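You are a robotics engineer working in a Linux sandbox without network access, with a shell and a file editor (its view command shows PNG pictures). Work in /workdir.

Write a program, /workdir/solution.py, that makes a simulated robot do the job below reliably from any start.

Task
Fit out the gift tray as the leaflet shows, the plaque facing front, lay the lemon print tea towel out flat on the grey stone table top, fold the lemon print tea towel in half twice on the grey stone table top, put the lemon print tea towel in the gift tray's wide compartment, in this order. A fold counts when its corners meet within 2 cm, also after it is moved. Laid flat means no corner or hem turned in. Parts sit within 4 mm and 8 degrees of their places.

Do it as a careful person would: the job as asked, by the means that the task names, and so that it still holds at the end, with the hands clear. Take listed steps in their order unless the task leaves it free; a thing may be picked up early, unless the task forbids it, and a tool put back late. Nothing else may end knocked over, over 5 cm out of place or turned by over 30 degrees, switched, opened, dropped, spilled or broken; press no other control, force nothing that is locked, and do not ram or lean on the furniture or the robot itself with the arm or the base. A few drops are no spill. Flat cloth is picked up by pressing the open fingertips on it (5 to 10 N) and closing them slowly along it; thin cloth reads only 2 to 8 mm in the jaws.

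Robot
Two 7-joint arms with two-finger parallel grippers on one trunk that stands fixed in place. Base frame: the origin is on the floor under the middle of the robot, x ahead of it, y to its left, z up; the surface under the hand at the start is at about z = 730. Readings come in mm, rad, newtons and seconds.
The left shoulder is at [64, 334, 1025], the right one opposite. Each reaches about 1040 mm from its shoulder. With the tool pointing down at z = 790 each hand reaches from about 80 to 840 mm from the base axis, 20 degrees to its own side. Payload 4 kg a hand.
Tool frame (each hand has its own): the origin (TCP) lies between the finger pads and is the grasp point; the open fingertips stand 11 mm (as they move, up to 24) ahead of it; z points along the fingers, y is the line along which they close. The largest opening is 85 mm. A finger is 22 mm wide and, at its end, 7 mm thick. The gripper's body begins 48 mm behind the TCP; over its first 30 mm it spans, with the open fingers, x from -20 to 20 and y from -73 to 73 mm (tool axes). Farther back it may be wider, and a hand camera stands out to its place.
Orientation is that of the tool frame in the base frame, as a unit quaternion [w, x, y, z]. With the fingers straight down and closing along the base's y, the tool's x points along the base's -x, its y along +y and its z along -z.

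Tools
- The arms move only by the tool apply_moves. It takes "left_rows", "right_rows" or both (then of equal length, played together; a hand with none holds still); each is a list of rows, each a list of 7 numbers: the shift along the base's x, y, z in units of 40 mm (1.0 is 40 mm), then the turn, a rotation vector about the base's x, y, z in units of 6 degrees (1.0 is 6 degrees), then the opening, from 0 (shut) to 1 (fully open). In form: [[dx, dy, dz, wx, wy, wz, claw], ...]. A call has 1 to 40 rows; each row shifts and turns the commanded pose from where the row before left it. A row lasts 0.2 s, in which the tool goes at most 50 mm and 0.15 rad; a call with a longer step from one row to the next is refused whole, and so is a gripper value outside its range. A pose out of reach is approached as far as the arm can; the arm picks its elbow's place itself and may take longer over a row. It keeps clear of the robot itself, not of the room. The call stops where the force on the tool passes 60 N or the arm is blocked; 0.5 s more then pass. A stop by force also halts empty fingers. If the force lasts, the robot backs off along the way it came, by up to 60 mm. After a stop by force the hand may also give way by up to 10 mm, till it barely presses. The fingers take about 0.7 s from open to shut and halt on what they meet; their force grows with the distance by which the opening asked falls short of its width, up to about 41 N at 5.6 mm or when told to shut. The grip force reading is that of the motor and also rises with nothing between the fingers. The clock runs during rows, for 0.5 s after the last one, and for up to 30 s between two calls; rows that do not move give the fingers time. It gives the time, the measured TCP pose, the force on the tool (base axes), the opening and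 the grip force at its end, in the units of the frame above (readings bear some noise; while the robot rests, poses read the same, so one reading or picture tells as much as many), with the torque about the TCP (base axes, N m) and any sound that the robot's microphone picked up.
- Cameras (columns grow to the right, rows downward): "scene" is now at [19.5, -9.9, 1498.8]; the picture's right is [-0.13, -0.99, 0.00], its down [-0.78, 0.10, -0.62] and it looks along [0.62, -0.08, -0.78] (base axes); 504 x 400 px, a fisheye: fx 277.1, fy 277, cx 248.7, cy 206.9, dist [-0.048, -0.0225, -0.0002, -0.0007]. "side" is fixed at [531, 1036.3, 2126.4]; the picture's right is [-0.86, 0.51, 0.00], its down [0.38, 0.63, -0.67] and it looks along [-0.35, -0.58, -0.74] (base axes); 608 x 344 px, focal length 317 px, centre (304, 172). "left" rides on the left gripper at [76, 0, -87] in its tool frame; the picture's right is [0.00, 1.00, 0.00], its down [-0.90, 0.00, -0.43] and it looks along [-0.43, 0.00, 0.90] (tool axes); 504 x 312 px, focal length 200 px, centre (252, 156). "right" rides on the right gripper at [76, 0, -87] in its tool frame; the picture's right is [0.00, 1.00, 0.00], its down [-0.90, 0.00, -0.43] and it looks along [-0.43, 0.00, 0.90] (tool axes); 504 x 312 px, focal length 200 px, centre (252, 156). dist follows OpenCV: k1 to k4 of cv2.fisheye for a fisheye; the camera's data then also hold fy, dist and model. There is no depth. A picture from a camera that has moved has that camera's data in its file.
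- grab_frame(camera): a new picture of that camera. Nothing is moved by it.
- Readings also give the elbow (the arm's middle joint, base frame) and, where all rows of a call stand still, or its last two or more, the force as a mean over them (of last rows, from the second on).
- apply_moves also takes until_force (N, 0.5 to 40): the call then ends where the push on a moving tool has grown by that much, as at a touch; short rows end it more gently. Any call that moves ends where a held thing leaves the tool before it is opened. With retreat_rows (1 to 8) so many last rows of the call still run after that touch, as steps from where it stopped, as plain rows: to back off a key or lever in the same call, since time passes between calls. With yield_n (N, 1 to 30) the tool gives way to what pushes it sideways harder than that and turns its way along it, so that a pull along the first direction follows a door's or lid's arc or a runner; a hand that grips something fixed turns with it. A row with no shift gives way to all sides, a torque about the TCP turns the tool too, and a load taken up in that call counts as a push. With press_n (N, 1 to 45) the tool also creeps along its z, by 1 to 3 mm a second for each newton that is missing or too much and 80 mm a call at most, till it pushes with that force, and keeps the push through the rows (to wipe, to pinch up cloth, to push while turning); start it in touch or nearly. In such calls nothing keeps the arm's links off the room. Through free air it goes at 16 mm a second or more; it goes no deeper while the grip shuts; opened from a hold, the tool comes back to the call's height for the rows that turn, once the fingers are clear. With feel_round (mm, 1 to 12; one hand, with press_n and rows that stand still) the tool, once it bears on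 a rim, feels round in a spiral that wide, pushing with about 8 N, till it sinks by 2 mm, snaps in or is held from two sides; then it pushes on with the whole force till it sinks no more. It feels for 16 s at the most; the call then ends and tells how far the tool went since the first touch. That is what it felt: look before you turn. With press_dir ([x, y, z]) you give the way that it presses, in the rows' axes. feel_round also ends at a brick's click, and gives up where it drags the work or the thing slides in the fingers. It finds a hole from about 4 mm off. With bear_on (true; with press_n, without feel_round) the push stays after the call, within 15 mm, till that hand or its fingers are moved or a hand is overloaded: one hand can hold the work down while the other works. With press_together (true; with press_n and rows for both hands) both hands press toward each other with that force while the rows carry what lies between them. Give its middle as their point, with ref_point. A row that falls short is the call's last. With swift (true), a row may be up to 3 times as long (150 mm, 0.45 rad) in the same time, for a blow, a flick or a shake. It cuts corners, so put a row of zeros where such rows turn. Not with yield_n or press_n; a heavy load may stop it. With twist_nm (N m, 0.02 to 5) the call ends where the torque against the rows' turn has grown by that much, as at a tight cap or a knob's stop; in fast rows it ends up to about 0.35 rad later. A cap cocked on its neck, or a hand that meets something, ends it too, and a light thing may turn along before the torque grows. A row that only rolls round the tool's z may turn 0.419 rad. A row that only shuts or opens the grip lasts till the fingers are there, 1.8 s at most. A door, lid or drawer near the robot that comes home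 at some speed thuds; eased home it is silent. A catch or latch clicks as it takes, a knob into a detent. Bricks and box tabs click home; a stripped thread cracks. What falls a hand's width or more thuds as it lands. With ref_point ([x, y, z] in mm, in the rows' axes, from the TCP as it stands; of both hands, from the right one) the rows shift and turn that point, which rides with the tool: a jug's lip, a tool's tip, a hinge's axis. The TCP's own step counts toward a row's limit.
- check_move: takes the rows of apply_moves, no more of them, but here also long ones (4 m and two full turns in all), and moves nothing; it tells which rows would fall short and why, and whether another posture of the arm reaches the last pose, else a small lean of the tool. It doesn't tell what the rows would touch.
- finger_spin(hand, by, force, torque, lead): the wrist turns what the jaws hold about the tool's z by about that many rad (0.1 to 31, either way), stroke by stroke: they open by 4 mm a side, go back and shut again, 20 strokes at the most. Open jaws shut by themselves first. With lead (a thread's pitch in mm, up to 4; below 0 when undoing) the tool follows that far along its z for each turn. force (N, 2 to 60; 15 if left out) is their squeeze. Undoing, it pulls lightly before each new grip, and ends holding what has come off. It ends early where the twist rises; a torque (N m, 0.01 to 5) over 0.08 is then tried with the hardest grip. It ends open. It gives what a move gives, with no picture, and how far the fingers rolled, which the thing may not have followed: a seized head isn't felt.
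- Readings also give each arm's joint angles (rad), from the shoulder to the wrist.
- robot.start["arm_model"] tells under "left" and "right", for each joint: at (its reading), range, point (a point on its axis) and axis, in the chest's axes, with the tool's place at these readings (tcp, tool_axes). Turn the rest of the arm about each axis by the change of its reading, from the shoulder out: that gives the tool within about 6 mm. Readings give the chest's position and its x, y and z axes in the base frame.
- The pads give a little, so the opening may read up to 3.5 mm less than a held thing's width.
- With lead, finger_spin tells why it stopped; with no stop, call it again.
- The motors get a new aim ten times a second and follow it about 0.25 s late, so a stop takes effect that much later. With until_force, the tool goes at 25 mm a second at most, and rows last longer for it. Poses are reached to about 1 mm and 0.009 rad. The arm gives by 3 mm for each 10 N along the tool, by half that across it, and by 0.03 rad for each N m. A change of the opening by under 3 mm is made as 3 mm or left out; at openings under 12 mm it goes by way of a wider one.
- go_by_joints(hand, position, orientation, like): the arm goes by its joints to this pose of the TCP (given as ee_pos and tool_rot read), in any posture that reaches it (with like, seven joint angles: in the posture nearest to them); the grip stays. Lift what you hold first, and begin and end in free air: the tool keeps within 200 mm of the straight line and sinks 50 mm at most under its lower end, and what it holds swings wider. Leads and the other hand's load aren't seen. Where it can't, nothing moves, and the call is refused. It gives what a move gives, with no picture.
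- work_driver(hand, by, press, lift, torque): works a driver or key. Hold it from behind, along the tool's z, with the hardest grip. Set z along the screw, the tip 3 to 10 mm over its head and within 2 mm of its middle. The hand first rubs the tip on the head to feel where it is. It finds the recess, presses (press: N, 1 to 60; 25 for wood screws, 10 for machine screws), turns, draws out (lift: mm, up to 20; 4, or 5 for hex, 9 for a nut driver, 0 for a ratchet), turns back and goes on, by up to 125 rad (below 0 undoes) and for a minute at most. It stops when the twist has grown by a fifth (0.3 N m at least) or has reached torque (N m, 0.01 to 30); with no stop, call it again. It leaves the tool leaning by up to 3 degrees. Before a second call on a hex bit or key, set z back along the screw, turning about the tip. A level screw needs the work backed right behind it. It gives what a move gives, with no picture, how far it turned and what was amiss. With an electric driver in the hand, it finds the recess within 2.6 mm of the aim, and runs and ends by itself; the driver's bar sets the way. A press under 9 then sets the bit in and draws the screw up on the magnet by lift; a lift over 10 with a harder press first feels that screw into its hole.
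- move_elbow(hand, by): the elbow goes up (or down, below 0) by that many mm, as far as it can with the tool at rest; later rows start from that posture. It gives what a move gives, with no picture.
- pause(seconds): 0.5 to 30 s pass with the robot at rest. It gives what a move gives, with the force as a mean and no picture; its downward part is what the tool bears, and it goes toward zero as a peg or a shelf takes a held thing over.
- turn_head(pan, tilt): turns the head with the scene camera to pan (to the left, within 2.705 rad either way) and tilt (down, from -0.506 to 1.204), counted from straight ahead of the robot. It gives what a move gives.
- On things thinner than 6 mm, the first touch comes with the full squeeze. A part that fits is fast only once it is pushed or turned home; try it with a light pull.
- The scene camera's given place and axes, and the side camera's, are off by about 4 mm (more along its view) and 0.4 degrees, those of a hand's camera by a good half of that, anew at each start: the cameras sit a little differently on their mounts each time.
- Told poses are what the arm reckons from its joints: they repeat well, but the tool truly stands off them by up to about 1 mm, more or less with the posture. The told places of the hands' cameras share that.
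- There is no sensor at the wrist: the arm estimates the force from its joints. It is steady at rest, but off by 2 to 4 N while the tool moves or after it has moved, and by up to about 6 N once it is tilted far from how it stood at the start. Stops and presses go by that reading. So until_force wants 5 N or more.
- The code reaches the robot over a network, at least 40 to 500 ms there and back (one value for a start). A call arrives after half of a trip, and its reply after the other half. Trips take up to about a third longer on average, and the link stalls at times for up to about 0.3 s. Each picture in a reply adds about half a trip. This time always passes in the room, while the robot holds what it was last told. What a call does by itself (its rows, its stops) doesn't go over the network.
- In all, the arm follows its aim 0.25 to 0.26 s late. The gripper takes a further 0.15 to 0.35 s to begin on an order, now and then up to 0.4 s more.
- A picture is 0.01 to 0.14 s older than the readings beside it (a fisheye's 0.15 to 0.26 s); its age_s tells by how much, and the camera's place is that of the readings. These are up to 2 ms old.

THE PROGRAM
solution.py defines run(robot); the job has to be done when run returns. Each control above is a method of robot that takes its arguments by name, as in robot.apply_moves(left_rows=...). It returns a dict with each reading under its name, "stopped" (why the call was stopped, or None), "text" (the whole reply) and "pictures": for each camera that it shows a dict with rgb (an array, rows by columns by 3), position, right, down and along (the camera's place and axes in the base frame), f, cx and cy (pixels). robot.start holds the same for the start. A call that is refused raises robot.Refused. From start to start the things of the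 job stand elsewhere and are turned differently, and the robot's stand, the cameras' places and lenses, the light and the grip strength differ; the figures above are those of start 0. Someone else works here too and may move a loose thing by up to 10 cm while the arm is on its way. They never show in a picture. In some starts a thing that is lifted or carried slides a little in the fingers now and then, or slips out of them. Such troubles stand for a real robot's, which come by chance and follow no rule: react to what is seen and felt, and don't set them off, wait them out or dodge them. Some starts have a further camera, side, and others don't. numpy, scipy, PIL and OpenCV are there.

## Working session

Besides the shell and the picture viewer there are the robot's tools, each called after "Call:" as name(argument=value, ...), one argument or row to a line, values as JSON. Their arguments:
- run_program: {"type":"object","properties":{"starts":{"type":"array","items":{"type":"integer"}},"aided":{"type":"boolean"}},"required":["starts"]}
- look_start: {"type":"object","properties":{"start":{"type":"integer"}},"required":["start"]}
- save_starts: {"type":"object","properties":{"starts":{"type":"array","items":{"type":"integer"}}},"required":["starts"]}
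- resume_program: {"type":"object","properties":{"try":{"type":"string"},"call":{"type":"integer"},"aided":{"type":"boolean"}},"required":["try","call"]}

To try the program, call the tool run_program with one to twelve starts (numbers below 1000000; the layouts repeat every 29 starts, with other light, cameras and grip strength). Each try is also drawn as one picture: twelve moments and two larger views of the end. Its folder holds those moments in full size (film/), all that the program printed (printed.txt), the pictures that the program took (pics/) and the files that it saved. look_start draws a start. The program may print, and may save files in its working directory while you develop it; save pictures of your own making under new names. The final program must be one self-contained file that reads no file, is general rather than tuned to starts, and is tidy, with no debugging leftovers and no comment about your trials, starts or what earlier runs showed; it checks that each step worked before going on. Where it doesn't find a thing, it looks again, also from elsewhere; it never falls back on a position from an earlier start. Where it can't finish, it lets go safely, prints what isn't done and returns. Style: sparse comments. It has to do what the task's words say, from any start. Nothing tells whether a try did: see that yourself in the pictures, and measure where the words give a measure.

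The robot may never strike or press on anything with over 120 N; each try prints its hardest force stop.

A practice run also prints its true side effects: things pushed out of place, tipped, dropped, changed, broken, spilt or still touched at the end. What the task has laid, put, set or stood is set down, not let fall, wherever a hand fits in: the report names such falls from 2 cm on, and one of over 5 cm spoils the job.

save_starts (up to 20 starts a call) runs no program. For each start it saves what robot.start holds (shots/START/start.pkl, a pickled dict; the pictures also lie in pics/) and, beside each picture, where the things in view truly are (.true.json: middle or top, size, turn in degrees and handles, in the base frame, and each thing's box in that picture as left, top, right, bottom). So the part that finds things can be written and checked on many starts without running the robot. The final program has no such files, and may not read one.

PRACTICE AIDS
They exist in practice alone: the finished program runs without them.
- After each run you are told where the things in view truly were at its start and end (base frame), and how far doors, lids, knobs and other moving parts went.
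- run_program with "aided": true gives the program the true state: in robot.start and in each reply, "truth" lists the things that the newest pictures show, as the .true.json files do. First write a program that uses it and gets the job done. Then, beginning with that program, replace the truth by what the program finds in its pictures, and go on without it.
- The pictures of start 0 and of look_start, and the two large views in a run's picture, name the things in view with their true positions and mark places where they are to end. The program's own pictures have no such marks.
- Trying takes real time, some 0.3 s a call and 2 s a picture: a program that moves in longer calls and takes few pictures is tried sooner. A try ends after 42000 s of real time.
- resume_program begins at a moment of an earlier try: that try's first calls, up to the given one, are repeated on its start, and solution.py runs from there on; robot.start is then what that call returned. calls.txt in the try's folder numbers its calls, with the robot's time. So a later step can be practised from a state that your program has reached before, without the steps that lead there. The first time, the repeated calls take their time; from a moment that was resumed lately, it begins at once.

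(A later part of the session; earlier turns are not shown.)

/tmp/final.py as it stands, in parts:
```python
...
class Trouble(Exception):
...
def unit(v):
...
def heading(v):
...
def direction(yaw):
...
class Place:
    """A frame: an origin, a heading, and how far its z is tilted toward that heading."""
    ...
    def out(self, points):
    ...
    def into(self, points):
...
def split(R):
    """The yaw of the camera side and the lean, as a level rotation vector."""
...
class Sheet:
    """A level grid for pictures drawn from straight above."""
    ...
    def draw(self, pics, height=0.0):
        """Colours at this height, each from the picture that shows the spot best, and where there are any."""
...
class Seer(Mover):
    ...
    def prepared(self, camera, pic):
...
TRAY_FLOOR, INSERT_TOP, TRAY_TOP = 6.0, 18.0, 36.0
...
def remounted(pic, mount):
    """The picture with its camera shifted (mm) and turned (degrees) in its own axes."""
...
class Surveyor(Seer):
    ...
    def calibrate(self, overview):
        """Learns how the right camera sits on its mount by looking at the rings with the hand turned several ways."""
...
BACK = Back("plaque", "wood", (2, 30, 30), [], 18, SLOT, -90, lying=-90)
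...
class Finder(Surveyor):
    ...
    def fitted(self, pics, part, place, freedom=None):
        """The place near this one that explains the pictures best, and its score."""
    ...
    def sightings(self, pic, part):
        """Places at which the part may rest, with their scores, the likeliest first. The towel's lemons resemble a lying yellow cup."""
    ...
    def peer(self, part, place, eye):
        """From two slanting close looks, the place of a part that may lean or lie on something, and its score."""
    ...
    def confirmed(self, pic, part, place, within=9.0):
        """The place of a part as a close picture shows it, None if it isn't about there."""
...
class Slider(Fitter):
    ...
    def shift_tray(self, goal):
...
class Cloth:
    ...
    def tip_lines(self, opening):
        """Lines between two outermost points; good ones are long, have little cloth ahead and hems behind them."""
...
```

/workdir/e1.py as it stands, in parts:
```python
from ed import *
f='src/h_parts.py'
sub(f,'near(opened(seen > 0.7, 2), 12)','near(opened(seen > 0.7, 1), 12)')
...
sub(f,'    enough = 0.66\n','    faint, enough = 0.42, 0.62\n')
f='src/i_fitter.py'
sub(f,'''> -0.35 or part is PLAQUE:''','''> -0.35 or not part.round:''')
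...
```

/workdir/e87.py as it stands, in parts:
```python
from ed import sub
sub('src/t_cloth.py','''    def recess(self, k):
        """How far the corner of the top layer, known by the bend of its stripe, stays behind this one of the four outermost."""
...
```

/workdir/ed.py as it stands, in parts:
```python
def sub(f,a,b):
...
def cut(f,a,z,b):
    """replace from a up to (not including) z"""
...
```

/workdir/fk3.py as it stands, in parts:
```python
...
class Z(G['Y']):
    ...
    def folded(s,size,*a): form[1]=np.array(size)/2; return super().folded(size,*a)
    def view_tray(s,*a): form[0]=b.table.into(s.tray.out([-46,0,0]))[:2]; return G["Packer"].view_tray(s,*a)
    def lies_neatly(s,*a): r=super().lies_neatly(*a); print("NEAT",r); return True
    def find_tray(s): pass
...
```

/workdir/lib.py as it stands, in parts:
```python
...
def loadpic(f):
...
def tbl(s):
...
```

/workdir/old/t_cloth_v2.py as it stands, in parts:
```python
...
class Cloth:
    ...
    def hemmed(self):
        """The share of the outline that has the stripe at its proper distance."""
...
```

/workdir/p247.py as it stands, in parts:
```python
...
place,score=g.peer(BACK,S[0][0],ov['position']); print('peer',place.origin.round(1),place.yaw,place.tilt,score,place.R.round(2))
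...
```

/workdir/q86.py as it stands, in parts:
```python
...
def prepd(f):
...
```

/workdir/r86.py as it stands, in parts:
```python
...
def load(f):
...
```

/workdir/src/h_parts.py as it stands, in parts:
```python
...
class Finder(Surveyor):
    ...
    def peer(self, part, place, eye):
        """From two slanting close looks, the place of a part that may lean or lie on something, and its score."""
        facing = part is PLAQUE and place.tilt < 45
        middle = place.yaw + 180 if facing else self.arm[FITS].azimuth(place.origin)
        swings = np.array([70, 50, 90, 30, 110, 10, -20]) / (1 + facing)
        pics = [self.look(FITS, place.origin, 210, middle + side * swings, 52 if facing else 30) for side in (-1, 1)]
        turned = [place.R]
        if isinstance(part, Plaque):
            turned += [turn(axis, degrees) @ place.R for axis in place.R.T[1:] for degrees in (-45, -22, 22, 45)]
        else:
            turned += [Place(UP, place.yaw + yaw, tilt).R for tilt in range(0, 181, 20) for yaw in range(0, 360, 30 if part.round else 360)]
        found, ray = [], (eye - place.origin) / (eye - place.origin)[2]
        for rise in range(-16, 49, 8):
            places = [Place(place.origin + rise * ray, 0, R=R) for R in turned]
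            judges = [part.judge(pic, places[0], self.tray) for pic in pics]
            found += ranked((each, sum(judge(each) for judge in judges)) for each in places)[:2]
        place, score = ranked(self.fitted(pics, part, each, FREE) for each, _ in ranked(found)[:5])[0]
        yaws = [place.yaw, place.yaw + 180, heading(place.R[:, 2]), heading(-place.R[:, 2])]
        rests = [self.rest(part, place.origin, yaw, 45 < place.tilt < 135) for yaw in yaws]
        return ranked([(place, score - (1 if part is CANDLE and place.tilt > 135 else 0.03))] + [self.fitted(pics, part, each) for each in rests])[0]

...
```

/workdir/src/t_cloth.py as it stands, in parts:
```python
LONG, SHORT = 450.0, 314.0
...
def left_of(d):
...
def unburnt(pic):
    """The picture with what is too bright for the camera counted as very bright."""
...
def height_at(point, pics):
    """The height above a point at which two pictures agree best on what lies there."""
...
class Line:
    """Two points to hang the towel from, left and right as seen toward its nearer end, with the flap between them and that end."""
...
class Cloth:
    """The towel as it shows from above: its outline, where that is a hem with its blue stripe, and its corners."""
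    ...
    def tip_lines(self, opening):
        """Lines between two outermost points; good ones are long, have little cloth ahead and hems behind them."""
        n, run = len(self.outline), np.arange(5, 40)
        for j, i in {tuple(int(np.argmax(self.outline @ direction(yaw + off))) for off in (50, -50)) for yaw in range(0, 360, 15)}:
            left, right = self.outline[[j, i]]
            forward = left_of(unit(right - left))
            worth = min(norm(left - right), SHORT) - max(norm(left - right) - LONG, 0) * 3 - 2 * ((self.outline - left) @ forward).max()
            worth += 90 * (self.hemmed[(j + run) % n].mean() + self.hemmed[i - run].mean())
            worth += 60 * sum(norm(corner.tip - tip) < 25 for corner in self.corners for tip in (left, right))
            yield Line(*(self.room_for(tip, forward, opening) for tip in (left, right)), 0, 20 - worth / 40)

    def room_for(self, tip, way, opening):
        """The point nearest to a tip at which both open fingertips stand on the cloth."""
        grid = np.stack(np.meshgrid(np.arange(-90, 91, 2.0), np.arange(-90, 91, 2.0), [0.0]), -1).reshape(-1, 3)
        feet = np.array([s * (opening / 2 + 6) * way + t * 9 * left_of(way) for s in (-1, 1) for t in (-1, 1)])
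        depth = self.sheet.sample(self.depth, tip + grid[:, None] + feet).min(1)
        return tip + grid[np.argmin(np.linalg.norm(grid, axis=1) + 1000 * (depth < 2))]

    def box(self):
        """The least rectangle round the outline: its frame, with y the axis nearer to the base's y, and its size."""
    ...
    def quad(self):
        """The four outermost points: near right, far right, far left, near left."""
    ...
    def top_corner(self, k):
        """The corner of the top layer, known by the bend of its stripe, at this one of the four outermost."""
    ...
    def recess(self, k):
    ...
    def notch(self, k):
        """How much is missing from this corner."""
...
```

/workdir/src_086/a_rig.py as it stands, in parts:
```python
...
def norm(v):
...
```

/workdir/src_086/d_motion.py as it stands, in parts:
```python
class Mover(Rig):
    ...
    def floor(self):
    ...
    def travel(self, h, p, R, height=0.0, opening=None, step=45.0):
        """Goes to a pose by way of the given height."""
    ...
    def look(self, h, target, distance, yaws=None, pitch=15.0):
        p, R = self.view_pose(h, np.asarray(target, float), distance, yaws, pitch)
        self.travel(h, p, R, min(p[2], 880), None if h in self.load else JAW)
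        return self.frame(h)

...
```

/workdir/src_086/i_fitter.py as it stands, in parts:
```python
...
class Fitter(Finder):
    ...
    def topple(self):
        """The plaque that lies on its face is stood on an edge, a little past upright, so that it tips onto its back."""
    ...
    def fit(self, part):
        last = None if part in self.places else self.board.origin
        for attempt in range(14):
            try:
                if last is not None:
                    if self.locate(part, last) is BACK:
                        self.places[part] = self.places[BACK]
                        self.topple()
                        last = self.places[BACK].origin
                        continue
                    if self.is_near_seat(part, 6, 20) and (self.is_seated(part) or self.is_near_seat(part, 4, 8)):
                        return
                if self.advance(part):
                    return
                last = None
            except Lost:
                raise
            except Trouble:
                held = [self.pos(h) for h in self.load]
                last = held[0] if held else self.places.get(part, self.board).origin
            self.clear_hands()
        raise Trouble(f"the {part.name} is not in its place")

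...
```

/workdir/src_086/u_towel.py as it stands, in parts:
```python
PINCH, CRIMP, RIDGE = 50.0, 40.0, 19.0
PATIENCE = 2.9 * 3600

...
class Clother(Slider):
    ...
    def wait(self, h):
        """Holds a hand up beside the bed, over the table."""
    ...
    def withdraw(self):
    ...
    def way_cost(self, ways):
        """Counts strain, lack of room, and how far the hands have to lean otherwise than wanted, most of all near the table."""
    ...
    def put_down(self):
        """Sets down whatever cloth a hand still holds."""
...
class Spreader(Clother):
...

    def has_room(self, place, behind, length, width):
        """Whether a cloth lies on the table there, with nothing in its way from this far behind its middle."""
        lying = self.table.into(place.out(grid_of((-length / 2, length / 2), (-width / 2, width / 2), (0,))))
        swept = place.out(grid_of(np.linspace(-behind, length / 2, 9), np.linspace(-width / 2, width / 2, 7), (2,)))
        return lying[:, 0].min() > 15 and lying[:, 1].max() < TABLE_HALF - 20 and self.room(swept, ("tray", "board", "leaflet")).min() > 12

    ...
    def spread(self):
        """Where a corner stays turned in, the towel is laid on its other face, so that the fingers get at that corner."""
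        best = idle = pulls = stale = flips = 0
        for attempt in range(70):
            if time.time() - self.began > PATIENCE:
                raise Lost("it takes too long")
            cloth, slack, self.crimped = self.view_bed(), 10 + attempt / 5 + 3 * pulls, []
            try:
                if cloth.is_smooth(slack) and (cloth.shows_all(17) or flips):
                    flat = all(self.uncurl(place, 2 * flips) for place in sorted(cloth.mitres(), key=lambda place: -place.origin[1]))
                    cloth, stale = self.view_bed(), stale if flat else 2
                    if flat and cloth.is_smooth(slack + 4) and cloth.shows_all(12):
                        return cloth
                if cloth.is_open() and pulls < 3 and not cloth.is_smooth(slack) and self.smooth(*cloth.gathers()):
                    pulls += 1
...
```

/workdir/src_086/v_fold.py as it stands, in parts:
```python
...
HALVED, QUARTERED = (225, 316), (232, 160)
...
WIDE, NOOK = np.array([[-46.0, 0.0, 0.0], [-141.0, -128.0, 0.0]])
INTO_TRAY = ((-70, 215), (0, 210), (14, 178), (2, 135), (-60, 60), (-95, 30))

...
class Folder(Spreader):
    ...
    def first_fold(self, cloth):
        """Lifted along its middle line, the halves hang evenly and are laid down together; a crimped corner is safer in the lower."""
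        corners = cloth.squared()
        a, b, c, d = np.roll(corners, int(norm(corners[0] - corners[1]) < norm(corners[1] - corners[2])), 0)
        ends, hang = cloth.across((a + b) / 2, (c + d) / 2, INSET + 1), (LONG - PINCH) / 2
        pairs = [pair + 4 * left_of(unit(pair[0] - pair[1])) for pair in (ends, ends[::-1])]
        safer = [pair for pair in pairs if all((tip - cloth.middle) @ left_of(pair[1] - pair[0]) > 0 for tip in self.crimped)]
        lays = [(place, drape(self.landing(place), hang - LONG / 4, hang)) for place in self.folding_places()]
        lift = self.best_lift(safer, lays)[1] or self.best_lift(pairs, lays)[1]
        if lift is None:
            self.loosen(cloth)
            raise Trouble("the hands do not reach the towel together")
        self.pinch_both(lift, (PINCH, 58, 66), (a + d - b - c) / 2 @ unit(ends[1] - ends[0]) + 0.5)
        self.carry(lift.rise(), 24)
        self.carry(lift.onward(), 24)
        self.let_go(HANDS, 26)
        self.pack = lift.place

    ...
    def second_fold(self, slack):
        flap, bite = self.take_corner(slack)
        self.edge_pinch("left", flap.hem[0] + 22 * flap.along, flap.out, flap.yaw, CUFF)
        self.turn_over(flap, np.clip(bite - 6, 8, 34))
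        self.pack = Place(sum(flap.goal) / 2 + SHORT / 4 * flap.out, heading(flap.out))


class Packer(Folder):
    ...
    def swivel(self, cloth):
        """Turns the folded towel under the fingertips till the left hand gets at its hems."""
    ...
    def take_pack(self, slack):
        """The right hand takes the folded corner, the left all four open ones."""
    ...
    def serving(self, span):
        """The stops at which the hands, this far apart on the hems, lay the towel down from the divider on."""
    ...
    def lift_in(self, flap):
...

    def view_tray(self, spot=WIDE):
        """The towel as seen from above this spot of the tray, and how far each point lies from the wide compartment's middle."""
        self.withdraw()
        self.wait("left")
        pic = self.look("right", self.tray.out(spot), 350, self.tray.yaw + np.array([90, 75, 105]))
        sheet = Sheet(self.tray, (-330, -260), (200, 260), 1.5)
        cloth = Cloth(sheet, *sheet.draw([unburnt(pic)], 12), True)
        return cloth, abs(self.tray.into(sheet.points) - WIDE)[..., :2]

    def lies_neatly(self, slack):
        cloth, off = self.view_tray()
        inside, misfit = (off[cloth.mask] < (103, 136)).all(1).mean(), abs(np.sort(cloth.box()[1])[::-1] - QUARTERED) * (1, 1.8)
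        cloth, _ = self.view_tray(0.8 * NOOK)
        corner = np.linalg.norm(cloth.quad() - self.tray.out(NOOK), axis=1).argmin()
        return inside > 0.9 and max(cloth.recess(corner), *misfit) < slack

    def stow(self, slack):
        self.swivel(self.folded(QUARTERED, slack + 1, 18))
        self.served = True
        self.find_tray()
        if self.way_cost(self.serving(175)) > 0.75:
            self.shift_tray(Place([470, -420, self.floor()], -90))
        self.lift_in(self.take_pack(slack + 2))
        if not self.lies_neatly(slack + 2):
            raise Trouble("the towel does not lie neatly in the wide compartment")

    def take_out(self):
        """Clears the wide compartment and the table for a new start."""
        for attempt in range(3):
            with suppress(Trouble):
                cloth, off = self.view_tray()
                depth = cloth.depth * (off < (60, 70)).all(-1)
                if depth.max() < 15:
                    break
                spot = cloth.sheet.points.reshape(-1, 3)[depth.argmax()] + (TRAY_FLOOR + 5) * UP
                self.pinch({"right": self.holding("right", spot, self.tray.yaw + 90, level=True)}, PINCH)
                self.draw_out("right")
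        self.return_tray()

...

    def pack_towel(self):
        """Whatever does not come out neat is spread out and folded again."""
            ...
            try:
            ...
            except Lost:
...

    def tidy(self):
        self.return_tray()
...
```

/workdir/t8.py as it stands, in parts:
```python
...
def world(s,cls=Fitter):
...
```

```bash
cd /workdir && cat > b87.py <<'EOF'
import pickle,numpy as np
A=sum((pickle.load(open('/tmp/l%d.pkl'%k,'rb')) for k in (0,1)),[])
R=[r for r in A if r['hemline']>=20]
def worth(c,wb,wh,wn,n0=20): return min(c['len'],314)-max(c['len']-450,0)*3-2*c['ahead']+wb*c['behind']+60*c['corners']+wh*c['hem']-wn*max(c['notch']-n0,0)
for w in ((90,0,0),(45,100,3.5),(45,100,2),(45,100,2,12),(60,100,2),(30,150,2),(90,100,2)):
    B=[max(r['C'],key=lambda c:worth(c,*w)) for r in R]; adj=dia=0
    for r,b in zip(R,B):
        d=np.linalg.norm(r['T'][:,None]-b['ends'][:,:2],axis=2); k=d.argmin(0)
        if d.min(0).max()<50: adj+=(k[0]-k[1])%2; dia+=abs(k[0]-k[1])==2
    print(w,len(R),'adj',adj,'diag',dia,*['%s %.2f'%(k,np.mean([b[k] for b in B])) for k in ('len','notch','hem','corners','behind','ahead')],'short',sum(b['len']<200 for b in B),'worth %.0f'%np.mean([worth(b,*w) for b in B]))
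EOF
python3 b87.py; python3 a86.py
```

```text
(90, 0, 0) 228 adj 73 diag 34 len 315.69 notch 10.48 hem 0.55 corners 0.69 behind 1.33 ahead 20.50 short 6 worth 409
(45, 100, 3.5) 228 adj 82 diag 30 len 308.97 notch 7.03 hem 0.72 corners 0.73 behind 1.16 ahead 19.98 short 8 worth 409
(45, 100, 2) 228 adj 81 diag 33 len 309.00 notch 7.85 hem 0.72 corners 0.74 behind 1.17 ahead 19.51 short 8 worth 411
(45, 100, 2, 12) 228 adj 83 diag 30 len 310.36 notch 7.10 hem 0.72 corners 0.74 behind 1.17 ahead 19.92 short 8 worth 408
(60, 100, 2) 228 adj 79 diag 35 len 308.49 notch 8.32 hem 0.71 corners 0.73 behind 1.19 ahead 19.06 short 8 worth 429
(30, 150, 2) 228 adj 86 diag 29 len 297.44 notch 7.18 hem 0.79 corners 0.75 behind 1.09 ahead 18.03 short 19 worth 432
(90, 100, 2) 228 adj 82 diag 34 len 308.23 notch 8.31 hem 0.70 corners 0.74 behind 1.25 ahead 19.85 short 8 worth 466
hem lines                          n= 46 now 0.54 next 0.64  P(>.72) in 1: 0.46 2: 0.54 3: 0.59
tip lines                          n=212 now 0.42 next 0.53  P(>.72) in 1: 0.12 2: 0.30 3: 0.39
first                              n= 16 now 0.31 next 0.51  P(>.72) in 1: 0.00 2: 0.38 3: 0.38
notch -1..12                       n=140 now 0.42 next 0.53  P(>.72) in 1: 0.16 2: 0.34 3: 0.44
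notch 12..25                       n= 23 now 0.45 next 0.57  P(>.72) in 1: 0.17 2: 0.26 3: 0.43
notch 25..40                       n= 20 now 0.42 next 0.46  P(>.72) in 1: 0.00 2: 0.15 3: 0.15
notch 40..60                       n=  9 now 0.48 next 0.47  P(>.72) in 1: 0.00 2: 0.00 3: 0.22
notch 60..300                      n=  4 now 0.50 next 0.52  P(>.72) in 1: 0.00 2: 0.00 3: 0.00
hem -1..0.3                        n= 78 now 0.38 next 0.48  P(>.72) in 1: 0.01 2: 0.18 3: 0.31
hem 0.3..0.6                       n= 20 now 0.42 next 0.48  P(>.72) in 1: 0.05 2: 0.30 3: 0.40
hem 0.6..0.85                      n= 24 now 0.42 next 0.56  P(>.72) in 1: 0.17 2: 0.38 3: 0.50
hem 0.85..1                        n= 74 now 0.48 next 0.57  P(>.72) in 1: 0.27 2: 0.38 3: 0.45
corners -1..0                      n= 99 now 0.39 next 0.49  P(>.72) in 1: 0.03 2: 0.23 3: 0.34
corners 0..1                       n= 80 now 0.45 next 0.56  P(>.72) in 1: 0.23 2: 0.35 3: 0.44
corners 1..2                       n= 17 now 0.55 next 0.58  P(>.72) in 1: 0.29 2: 0.35 3: 0.47
len 0..200                         n=  3 now 0.26 next 0.33  P(>.72) in 1: 0.00 2: 0.00 3: 0.33
len 200..270                       n= 46 now 0.36 next 0.46  P(>.72) in 1: 0.09 2: 0.17 3: 0.28
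len 270..324                       n= 53 now 0.44 next 0.53  P(>.72) in 1: 0.13 2: 0.34 3: 0.49
len 324..400                       n= 74 now 0.45 next 0.55  P(>.72) in 1: 0.14 2: 0.35 3: 0.43
len 400..460                       n= 19 now 0.48 next 0.61  P(>.72) in 1: 0.26 2: 0.26 3: 0.26
len 460..600                       n=  1 now 0.60 next 0.60  P(>.72) in 1: 0.00 2: 0.00 3: 0.00
behind -1..0.6                     n= 13 now 0.41 next 0.55  P(>.72) in 1: 0.15 2: 0.38 3: 0.54
behind 0.6..1.2                    n= 84 now 0.40 next 0.52  P(>.72) in 1: 0.11 2: 0.31 3: 0.43
behind 1.2..1.7                    n= 61 now 0.43 next 0.52  P(>.72) in 1: 0.15 2: 0.25 3: 0.30
behind 1.7..2                      n= 38 now 0.49 next 0.54  P(>.72) in 1: 0.16 2: 0.29 3: 0.42
ahead -1..8                        n= 29 now 0.46 next 0.49  P(>.72) in 1: 0.10 2: 0.24 3: 0.34
ahead 8..20                        n= 68 now 0.44 next 0.56  P(>.72) in 1: 0.18 2: 0.35 3: 0.47
ahead 20..40                       n= 62 now 0.40 next 0.50  P(>.72) in 1: 0.10 2: 0.27 3: 0.34
ahead 40..200                      n= 37 now 0.43 next 0.53  P(>.72) in 1: 0.14 2: 0.24 3: 0.38
2 corners, notch -1..25            n=  8 now 0.57 next 0.69  P(>.72) in 1: 0.62 2: 0.62 3: 0.62
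2 corners, notch 25..45            n=  7 now 0.54 next 0.50  P(>.72) in 1: 0.00 2: 0.14 3: 0.29
2 corners, notch 45..300           n=  2 now 0.49 next 0.45  P(>.72) in 1: 0.00 2: 0.00 3: 0.50
adjacent                           n=106 now 0.45 next 0.59  P(>.72) in 1: 0.22 2: 0.45 3: 0.52
diagonal                           n= 53 now 0.41 next 0.48  P(>.72) in 1: 0.04 2: 0.11 3: 0.30
```

```bash
cd /workdir && cat > e88.py <<'EOF'
from ed import sub,cut
cut('src/t_cloth.py','''        """Lines between two outermost points;''','''    def room_for''','''        """Lines between two outermost points; good ones are long, run close along a hem, and have hems behind them."""
        n, run = len(self.outline), np.arange(5, 40)
        for j, i in {tuple(int(np.argmax(self.outline @ direction(yaw + off))) for off in (50, -50)) for yaw in range(0, 360, 15)}:
            (left, right), between = self.outline[[j, i]], (i + np.arange((j - i) % n + 1)) % n
            forward = left_of(unit(right - left))
            ahead = (self.outline - left) @ forward
            worth = min(norm(left - right), SHORT) - max(norm(left - right) - LONG, 0) * 3
            worth += 3.5 * min(ahead[between].min() + 20, 0) - 2 * ahead.max()
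            worth += 100 * self.hemmed[between].mean() + 45 * (self.hemmed[(j + run) % n].mean() + self.hemmed[i - run].mean())
            worth += 60 * sum(norm(corner.tip - tip) < 25 for corner in self.corners for tip in (left, right))
            yield Line(*(self.room_for(tip, forward, opening) for tip in (left, right)), 0, 20 - worth / 40)

''')
sub('src/u_towel.py','''    def has_room(self, place, behind''','''    def spent(self):
        """The share of its time that the job has used up."""
        return (time.time() - self.began) / PATIENCE

    def has_room(self, place, behind''')
sub('src/u_towel.py','''        for attempt in range(70):
            if time.time() - self.began > PATIENCE:''','''        for attempt in range(150):
            if self.spent() > 1:''')
sub('src/u_towel.py','10 + attempt / 5 + 3 * pulls','10 + min(attempt / 5, 14) + 3 * pulls')
sub('src/u_towel.py','PATIENCE = 2.9 * 3600','PATIENCE = 2.25 * 3600')
sub('src/v_fold.py','pair + 4 * left_of','pair + 3.4 * left_of')
sub('src/v_fold.py','unit(ends[1] - ends[0]) + 0.5)','unit(ends[1] - ends[0]) - 2)')
sub('src/v_fold.py','bite - 6, 8, 34','bite - 7.5, 8, 34')
cut('src/v_fold.py','''    def view_tray(''','''    def take_out''','''    def view_tray(self, spot=WIDE):
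        """A picture from above this spot of the tray, the towel in it, and how far each point lies from the wide compartment's middle."""
        self.withdraw()
        self.wait("left")
        pic = self.look("right", self.tray.out(spot), 350, self.tray.yaw + np.array([90, 75, 105]))
        sheet = Sheet(self.tray, (-330, -260), (200, 260), 1.5)
        return pic, Cloth(sheet, *sheet.draw([unburnt(pic)], 12), True), abs(self.tray.into(sheet.points) - WIDE)[..., :2]

    def lies_neatly(self, slack):
        """Whether the towel lies in the wide compartment with its open corners together, seen from above and in height."""
        first, cloth, off = self.view_tray()
        inside, misfit = (off[cloth.mask] < (103, 136)).all(1).mean(), abs(np.sort(cloth.box()[1])[::-1] - QUARTERED) * (1, 1.8)
        if inside < 0.9 or max(misfit) > slack + 2:
            return False
        second, cloth, _ = self.view_tray(0.8 * NOOK)
        k = np.linalg.norm(cloth.quad() - self.tray.out(NOOK), axis=1).argmin()
        top = cloth.top_corner(k)
        raised = height_at(top + 15 * unit(cloth.middle - top), (first, second)) - TRAY_FLOOR - 2
        return max(np.hypot(cloth.recess(k), max(raised, 0)), 1.35 * cloth.notch(k)) < slack

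    def stow(self, slack):
        self.swivel(self.folded(QUARTERED, slack + 1, 18))
        self.served = True
        self.find_tray()
        if self.way_cost(self.serving(175)) > 0.75:
            self.shift_tray(Place([470, -420, self.floor()], -90))
        self.lift_in(self.take_pack(slack + 2))

''')
sub('src/v_fold.py','                cloth, off = self.view_tray()\n','                _, cloth, off = self.view_tray()\n')
cut('src/v_fold.py','''    def pack_towel(''','''    def tidy''','''    def slack(self):
        """How far apart corners may be seen; the margin on that shrinks as time runs short."""
        return np.interp(self.spent(), (0.5, LATE), (16, 19))

    def pack_towel(self):
        """Whatever does not come out neat is spread out and folded again."""
        for attempt in range(25):
            try:
                self.put_down()
                if self.served:
                    self.take_out()
                self.first_fold(self.spread())
                self.second_fold(self.slack())
                self.stow(self.slack())
                if self.lies_neatly(self.slack()):
                    return
                if self.spent() > LATE:
                    return print("Not done: the towel does not lie neatly in the wide compartment.")
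            except Lost:
                raise
            except Trouble:
                continue
        raise Trouble("the towel does not come out neatly folded")

''')
sub('src/v_fold.py','''INTO_TRAY = (''','''LATE = 0.85
INTO_TRAY = (''')
sub('src/h_parts.py','''        yaws = [place.yaw, place.yaw + 180, heading(place.R[:, 2])''','''        place = Place(place.origin + max(self.floor() - place.out(part.corners)[:, 2].min(), 0) * (not part.round) * ray, 0, R=place.R)
        yaws = [place.yaw, place.yaw + 180, heading(place.R[:, 2])''')
sub('src/i_fitter.py','''                        self.topple()
''','''                        self.topple()
                        del self.places[part]
''')
sub('src/d_motion.py','self.travel(h, p, R, min(p[2], 880), None','self.travel(h, p, R, np.clip(p[2], 845, 880), None')
EOF
python3 e88.py && grep -n "class Place" -A32 src/*.py | cut -d- -f3- ; grep -n "TRAY_FLOOR.*=" src/*.py; cat src/[a-z]_*.py > /tmp/final.py; python3 lint.py; python3 p247.py; cat fk3.py
```

```text
src/c_arm.py:6:class Place:
    """A frame: an origin, a heading, and how far its z is tilted toward that heading."""

    def __init__(self, origin, yaw, tilt=0.0, R=None):
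        self.origin = np.array(origin, float)
        self.R = Rotation.from_euler("ZY", [yaw, tilt], degrees=True).as_matrix() if R is None else R
        self.yaw = float(wrap(heading(self.R[:, 1]) - 90))
        self.tilt = float(np.degrees(np.arccos(np.clip(self.R[2, 2], -1, 1))))

    def inner(self, point, yaw=0.0):
        return Place(self.out(point), self.yaw + yaw)

    def moved(self, change):
        """Shifted along and turned about the base's axes (mm, degrees)."""
        return Place(self.origin + change[:3], 0, R=cv2.Rodrigues(np.radians(change[3:]))[0] @ self.R)

    def out(self, points):
        return np.asarray(points, float) @ self.R.T + self.origin

    def into(self, points):
        return (np.asarray(points, float) - self.origin) @ self.R


def box(place, low, high):
    """Signed distance to a box given in a frame."""
    middle, half = (np.add(low, high)) / 2, (np.subtract(high, low)) / 2

    def distance(points):
        d = np.abs(place.into(points) - middle) - half
        return np.linalg.norm(np.maximum(d, 0), axis=-1) + np.minimum(d.max(-1), 0)
    return distance


src/g_scene.py:10:TRAY_FLOOR, INSERT_TOP, TRAY_TOP = 6.0, 18.0, 36.0
undefined attrs set()
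undefined names {'least_squares', 'minimize', 'ndimage', 'trouble', 'product', 'cv2', 'np', 'Rotation', 'time', 'suppress'}
unused set() set()
<class 'lib.Fitter'>
[(array([ 547., -225.,  732.]), np.float64(0.76)), (array([ 547., -225.,  732.]), np.float64(0.76))]
peer [ 546.6 -222.4  733.9] 29.52088772613115 89.01922451765188 0.7520279425378393 [[-0.01 -0.49 -0.87]
 [ 0.05  0.87 -0.49]
 [ 1.   -0.05  0.02]]
0 [ 539.9 -228.6  733.9] 0.74
90 [ 539.9 -228.6  733.9] 0.74
180 [ 539.9 -228.6  733.9] 0.74
270 [ 539.9 -228.6  733.9] 0.74
"""runs the towel part of solution.py (a resume build) against the kinematic stand-in"""
from fake import *
os.makedirs('/tmp/fk',exist_ok=True); os.chdir('/tmp/fk')
G=runpy.run_path('/workdir/solution.py'); G=G['resumed'].__globals__; S=G['STATE']; form=[(240,0),(157,225)]
b=Bot(S['s']%29,lambda b:form); b.go_by_joints=lambda **a:b.reply(); am=b.apply_moves
def moves(**a):
    am(**a)
    for h in lib.HANDS: b.now[h+'_gripper_width']=max(b.now[h+'_gripper_width'],4.1)
    return b.reply(stopped='touch' if a.get('until_force',99)<10 else None)
b.apply_moves=moves
G['TRUTH']['towel']=dict(name='towel',own_corners=np.zeros((4,3)),lies_open=0,top_z=0)
class Z(G['Y']):
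    def view_bed(s,t=None,*a):
        form[0]=b.table.into(s.bed.origin if t is None else t)[:2]
        if t is None: form[1]=(157,225) if s.n>3 else (157,212) if s.n>1 else (90,150)
        return super().view_bed(t,*a)
    def folded(s,size,*a): form[1]=np.array(size)/2; return super().folded(size,*a)
    def view_tray(s,*a): form[0]=b.table.into(s.tray.out([-46,0,0]))[:2]; return G["Packer"].view_tray(s,*a)
    def lies_neatly(s,*a): r=super().lies_neatly(*a); print("NEAT",r); return True
    def find_tray(s): pass
    def slide(s,*a): return G['Slider'].slide(s,*a)
g=G['resumed'](b,Z); g.homes={'tray':g.tray,'board':g.board}; g.verbose=1
try:
    form[1]=np.array([116,80]); g.verbose=0; print(G["Packer"].lies_neatly(g,18),flush=True); form[1]=np.array([80,116]); print(G["Packer"].lies_neatly(g,18),flush=True); print(g.began)
finally: print(''.join(l[:90].rstrip()+'\n' for l in open('out.txt') if l[:3] not in('   ',)))
```

```bash
cd /workdir && grep -n "def frame" -A22 src/*.py | cut -d- -f3-; cat t8.py | head -40; grep -n "mount\|calib" src/*.py | head
```

```text
src/a_rig.py:162:    def frame(self, camera):
        return self.call("grab_frame", camera=camera)["pictures"][camera]

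src/e_see.py:138:    def frame(self, camera):
        return self.prepared(camera, super().frame(camera))

src/g_scene.py:53:    def frame(self, camera):
        pic = super().frame(camera)
        return remounted(pic, self.mount) if camera == "right" else pic

    def gaze(self, target):
        line = target - self.robot.start["pictures"]["scene"]["position"]
        self.call("turn_head", pan=float(np.radians(heading(line))), tilt=float(min(np.arctan2(-line[2], norm(line[:2])), 1.2)))
        return self.frame("scene")

    def table_in(self, pics):
        views, base = [(pic, stone(pic["colour"])) for pic in pics], Place(LEVEL * UP, 0)
        guesses = grid_of(np.arange(100, 450, 25), np.arange(-750, 400, 25), np.arange(-21, 22, 3))
        guess = best_of(contrast(views, base, TABLE_EDGES[::2], 35), guesses)
        guess, _ = climb(contrast(views, base, TABLE_EDGES, 16), guess, (12, 12, 1.5), 2)
        place, _, fits = snapped(views, Place(at(guess, LEVEL), guess[2]), TABLE_EDGES, (24, 14))
        return place if min(fits.any(0)[:29].sum(), fits.any(0)[29:].sum()) > 5 else None

    def set_table(self, place):
        """The table stands in a corner of the room; in front of it, the side wall has a door."""
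        self.table = place
        self.solids["room"] = [box(place, (-2000, -1500, -800), (2000, -TABLE_HALF, 2000)),
                               box(place, (-2000, -1500, -800), (-80, 160 - TABLE_HALF, 2000)),
                               box(place, (TABLE_DEEP - 40, -1500, -800), (2000, 2000, 2000))]
from lib import *
import time
LF=pickle.load(open('leaflets.pkl','rb'))
def world(s,cls=Fitter):
    g=cls(Still(start(s))); T=truth(s); g.set_table(tbl(s)); g.set_tray(plc(T['wooden gift tray'])); g.set_board(plc(T['cup board']))
    g.solids['leaflet']=[easel(plc(LF[s]) if s in LF else g.table.inner([600,-290,0],-90),(-215,-104,-50),(215,96,270),26)]
    for p in PARTS:
        o=T[NAMES[p.name]]; g.note(p,Place(o['centre'],o['yaw']-(90 if p is PLAQUE else 0),p.lying if o['tilt']>10 else 0))
    return g
if __name__=='__main__':
  for s in range(29):
    g=world(s); txt=[]; t0=time.time()
    for p in PARTS:
        t=''
        for k in range(4):
            try: c,f=g.plan(p)
            except Trouble: t+='NONE'; break
            t+='%s%.1f@%d%s%s>'%('L' if c.hand=='left' else '',c.cost,PITCHES[c.pitch],'W' if c.across==60 else '','ly' if c.target.place.tilt>1 else ''); g.note(p,c.target.place)
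            if f: break
        g.note(p,g.seat(p)); txt.append(t[:-1] if t.count('>')>1 or c.cost>1 or 'NONE' in t else '.')
    print(s,' '.join(txt))
src/g_scene.py:37:def remounted(pic, mount):
src/g_scene.py:40:    right, down, along = Rotation.from_rotvec(np.radians(mount[3:])).as_matrix() @ axes
src/g_scene.py:41:    return dict(pic, position=pic["position"] + mount[:3] @ axes, right=right, down=down, along=along)
src/g_scene.py:51:        self.mount = np.zeros(6)
src/g_scene.py:55:        return remounted(pic, self.mount) if camera == "right" else pic
src/g_scene.py:197:        self.calibrate(pics[0])
src/g_scene.py:198:        pic = remounted(pics[1], self.mount)
src/g_scene.py:202:    def calibrate(self, overview):
src/g_scene.py:203:        """Learns how the right camera sits on its mount by looking at the rings with the hand turned several ways."""
src/g_scene.py:217:            spots = [on_level(remounted(pic, x[:6]), uv, self.floor() + INSERT_TOP) - tray.out(ring) for pic, uv, ring in marks]
```

```bash
cd /workdir && python3 - <<'EOF'
from ed import sub
sub('src/h_parts.py','''        place = Place(place.origin + max(self.floor() - place.out(part.corners)[:, 2].min(), 0) * (not part.round) * ray, 0, R=place.R)
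''','')
EOF
sed -n 184,221p src/g_scene.py; ls runs/086_start247/pics/*.png | head -16
```

```text
            table = self.table_in(scenes)
            if table:
                break
        else:
            raise Trouble("the table is not to be seen")
        self.set_table(table)
        pics = [self.find_tray()]
        scenes.append(self.gaze(table.out([400, -150, 0])))
        pics.append(self.find_board())
        scenes.append(self.frame("scene"))
        self.set_table(snapped([(pic, stone(pic["colour"])) for pic in pics], table, TABLE_EDGES, (30, 12, 8))[0])
        self.leaflet = self.leaflet_in(scenes)[0]
        self.solids["leaflet"] = [easel(self.leaflet, (-215, -104, -50), (215, 96, 270), 26)]
        self.calibrate(pics[0])
        pic = remounted(pics[1], self.mount)
        self.set_board(self.board_in(pic))
        return pic

    def calibrate(self, overview):
        """Learns how the right camera sits on its mount by looking at the rings with the hand turned several ways."""
        p, pics = self.tray.out([45, 0, 125]), [overview]
        yaws = sorted(self.tray.yaw + np.arange(0, 360, 90), key=lambda yaw: wrap(yaw - self.arm["right"].azimuth(p)))
        for yaw in yaws:
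            if self.cost("right", p, tool(yaw), JAW) < 2.5:
                self.travel("right", p, tool(yaw))
                pics.append(self.frame("right"))
        marks, rings = [], TRAY_EDGES[:, :3] + RING_RADIUS * TRAY_EDGES[:, 3:]
        for pic in pics:
            _, points, fits = self.tray_in(pic)
            marks.append((pic, project(pic, points[fits]), rings[fits[0]]))

        def misses(x):
            tray = self.tray.inner(at(x[6:8], 0), x[8])
            spots = [on_level(remounted(pic, x[:6]), uv, self.floor() + INSERT_TOP) - tray.out(ring) for pic, uv, ring in marks]
            return np.r_[np.linalg.norm(np.vstack(spots), axis=1) - RING_RADIUS - x[9], x[:3] / 3, x[3:6] * 3, x[9] * 3]
        x = least_squares(misses, np.zeros(10), loss="soft_l1").x
        self.mount = x[:6]
        self.set_tray(self.tray.inner(at(x[6:8], 0), x[8]))
runs/086_start247/pics/000_left.png
runs/086_start247/pics/000_right.png
runs/086_start247/pics/000_scene.png
runs/086_start247/pics/000_side.png
runs/086_start247/pics/007_scene.png
runs/086_start247/pics/009_right.png
runs/086_start247/pics/012_scene.png
runs/086_start247/pics/016_right.png
runs/086_start247/pics/017_scene.png
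runs/086_start247/pics/024_right.png
runs/086_start247/pics/026_right.png
runs/086_start247/pics/030_right.png
runs/086_start247/pics/034_right.png
runs/086_start247/pics/037_right.png
runs/086_start247/pics/049_right.png
runs/086_start247/pics/060_right.png
```

```bash
cd /workdir && sed -i 's/^    def view_tray(s,\*a): form/    def view_tray(s,*a): form/' fk3.py && python3 build.py x_.py 085_start235 400 >/dev/null && timeout 60 python3 fk3.py 2>&1 | tail -12; cat src/[a-z]_*.py > solution.py
```

```text
   strain right 1.4 [ 271. -100.  293.] 180 0
True
True
1799163183.2983766
```

```bash
cd /workdir && cat > p251.py <<'EOF'
from t8 import *
from q86 import prepd
d='runs/086_start247/pics/%03d_right.png'
g=world(15); P=lambda k:g.prepared('right',loadpic(d%k))
it=iter([24,26,30,34]); g.travel=lambda *a,**k:None; g.frame=lambda c:P(next(it)); g.calibrate(P(9)); print(g.mount.round(2))
Q=lambda k:remounted(P(k),g.mount)
ov=Q(164); S=g.sightings(ov,BACK); print([(p.origin.round(),round(s,2)) for p,s in S[:2]])
it=iter([Q(167),Q(171)]); g.look=lambda *a,**k:next(it)
place,score=g.peer(BACK,S[0][0],ov['position']); print('peer',place.origin.round(1),place.yaw,place.tilt,score)
f,s=g.fitted([Q(175)],BACK,place); print(f.origin.round(1),s,g.confirmed(Q(175),BACK,place))
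EOF
python3 p251.py; cat > c87.py <<'EOF'
from t8 import *
from q86 import prepd
A=pickle.load(open('/tmp/l0.pkl','rb'))
for r in A[::25]:
    s=int(r['run'].split('start')[1]); sheet=Sheet(tbl(s%29),(-40,-300),(600,640),2.0); c=Cloth(sheet,*sheet.draw([unburnt(prepd(f)) for f in r['F'][-2:]],3),True)
    print(sorted(round(l.cost,1) for l in c.tip_lines(50))[:4])
EOF
python3 c87.py; cat src/[a-z]_*.py > /tmp/final.py; python3 lint.py; cp /tmp/final.py solution.py; python3 -c "import solution"; diff <(cat src_086/[a-z]_*.py) solution.py | grep -c '^[<>]'
```

```text
[-2.83  0.   -5.23  0.03  0.16  0.08]
[(array([ 544., -223.,  732.]), np.float64(0.78)), (array([ 544., -223.,  732.]), np.float64(0.78))]
peer [ 543.2 -222.6  732. ] -150.35725891612282 89.99999999999999 0.8983890501132226
[ 543.5 -222.6  732. ] 0.8273711591460826 <lib.Place object at 0x7f8ee2ff4a60>
[np.float64(13.9), np.float64(13.9), np.float64(14.0), np.float64(14.1)]
[np.float64(7.2), np.float64(7.2), np.float64(7.3), np.float64(9.0)]
[np.float64(10.8), np.float64(10.9), np.float64(11.0), np.float64(11.4)]
[np.float64(7.1), np.float64(7.2), np.float64(7.3), np.float64(7.4)]
[np.float64(7.6), np.float64(7.7), np.float64(8.3), np.float64(8.3)]
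[np.float64(10.8), np.float64(11.3), np.float64(11.4), np.float64(11.5)]
[np.float64(11.8), np.float64(11.9), np.float64(11.9), np.float64(11.9)]
undefined attrs set()
undefined names {'suppress', 'cv2', 'least_squares', 'time', 'Rotation', 'minimize', 'trouble', 'np', 'ndimage', 'product'}
unused set() set()
100
```

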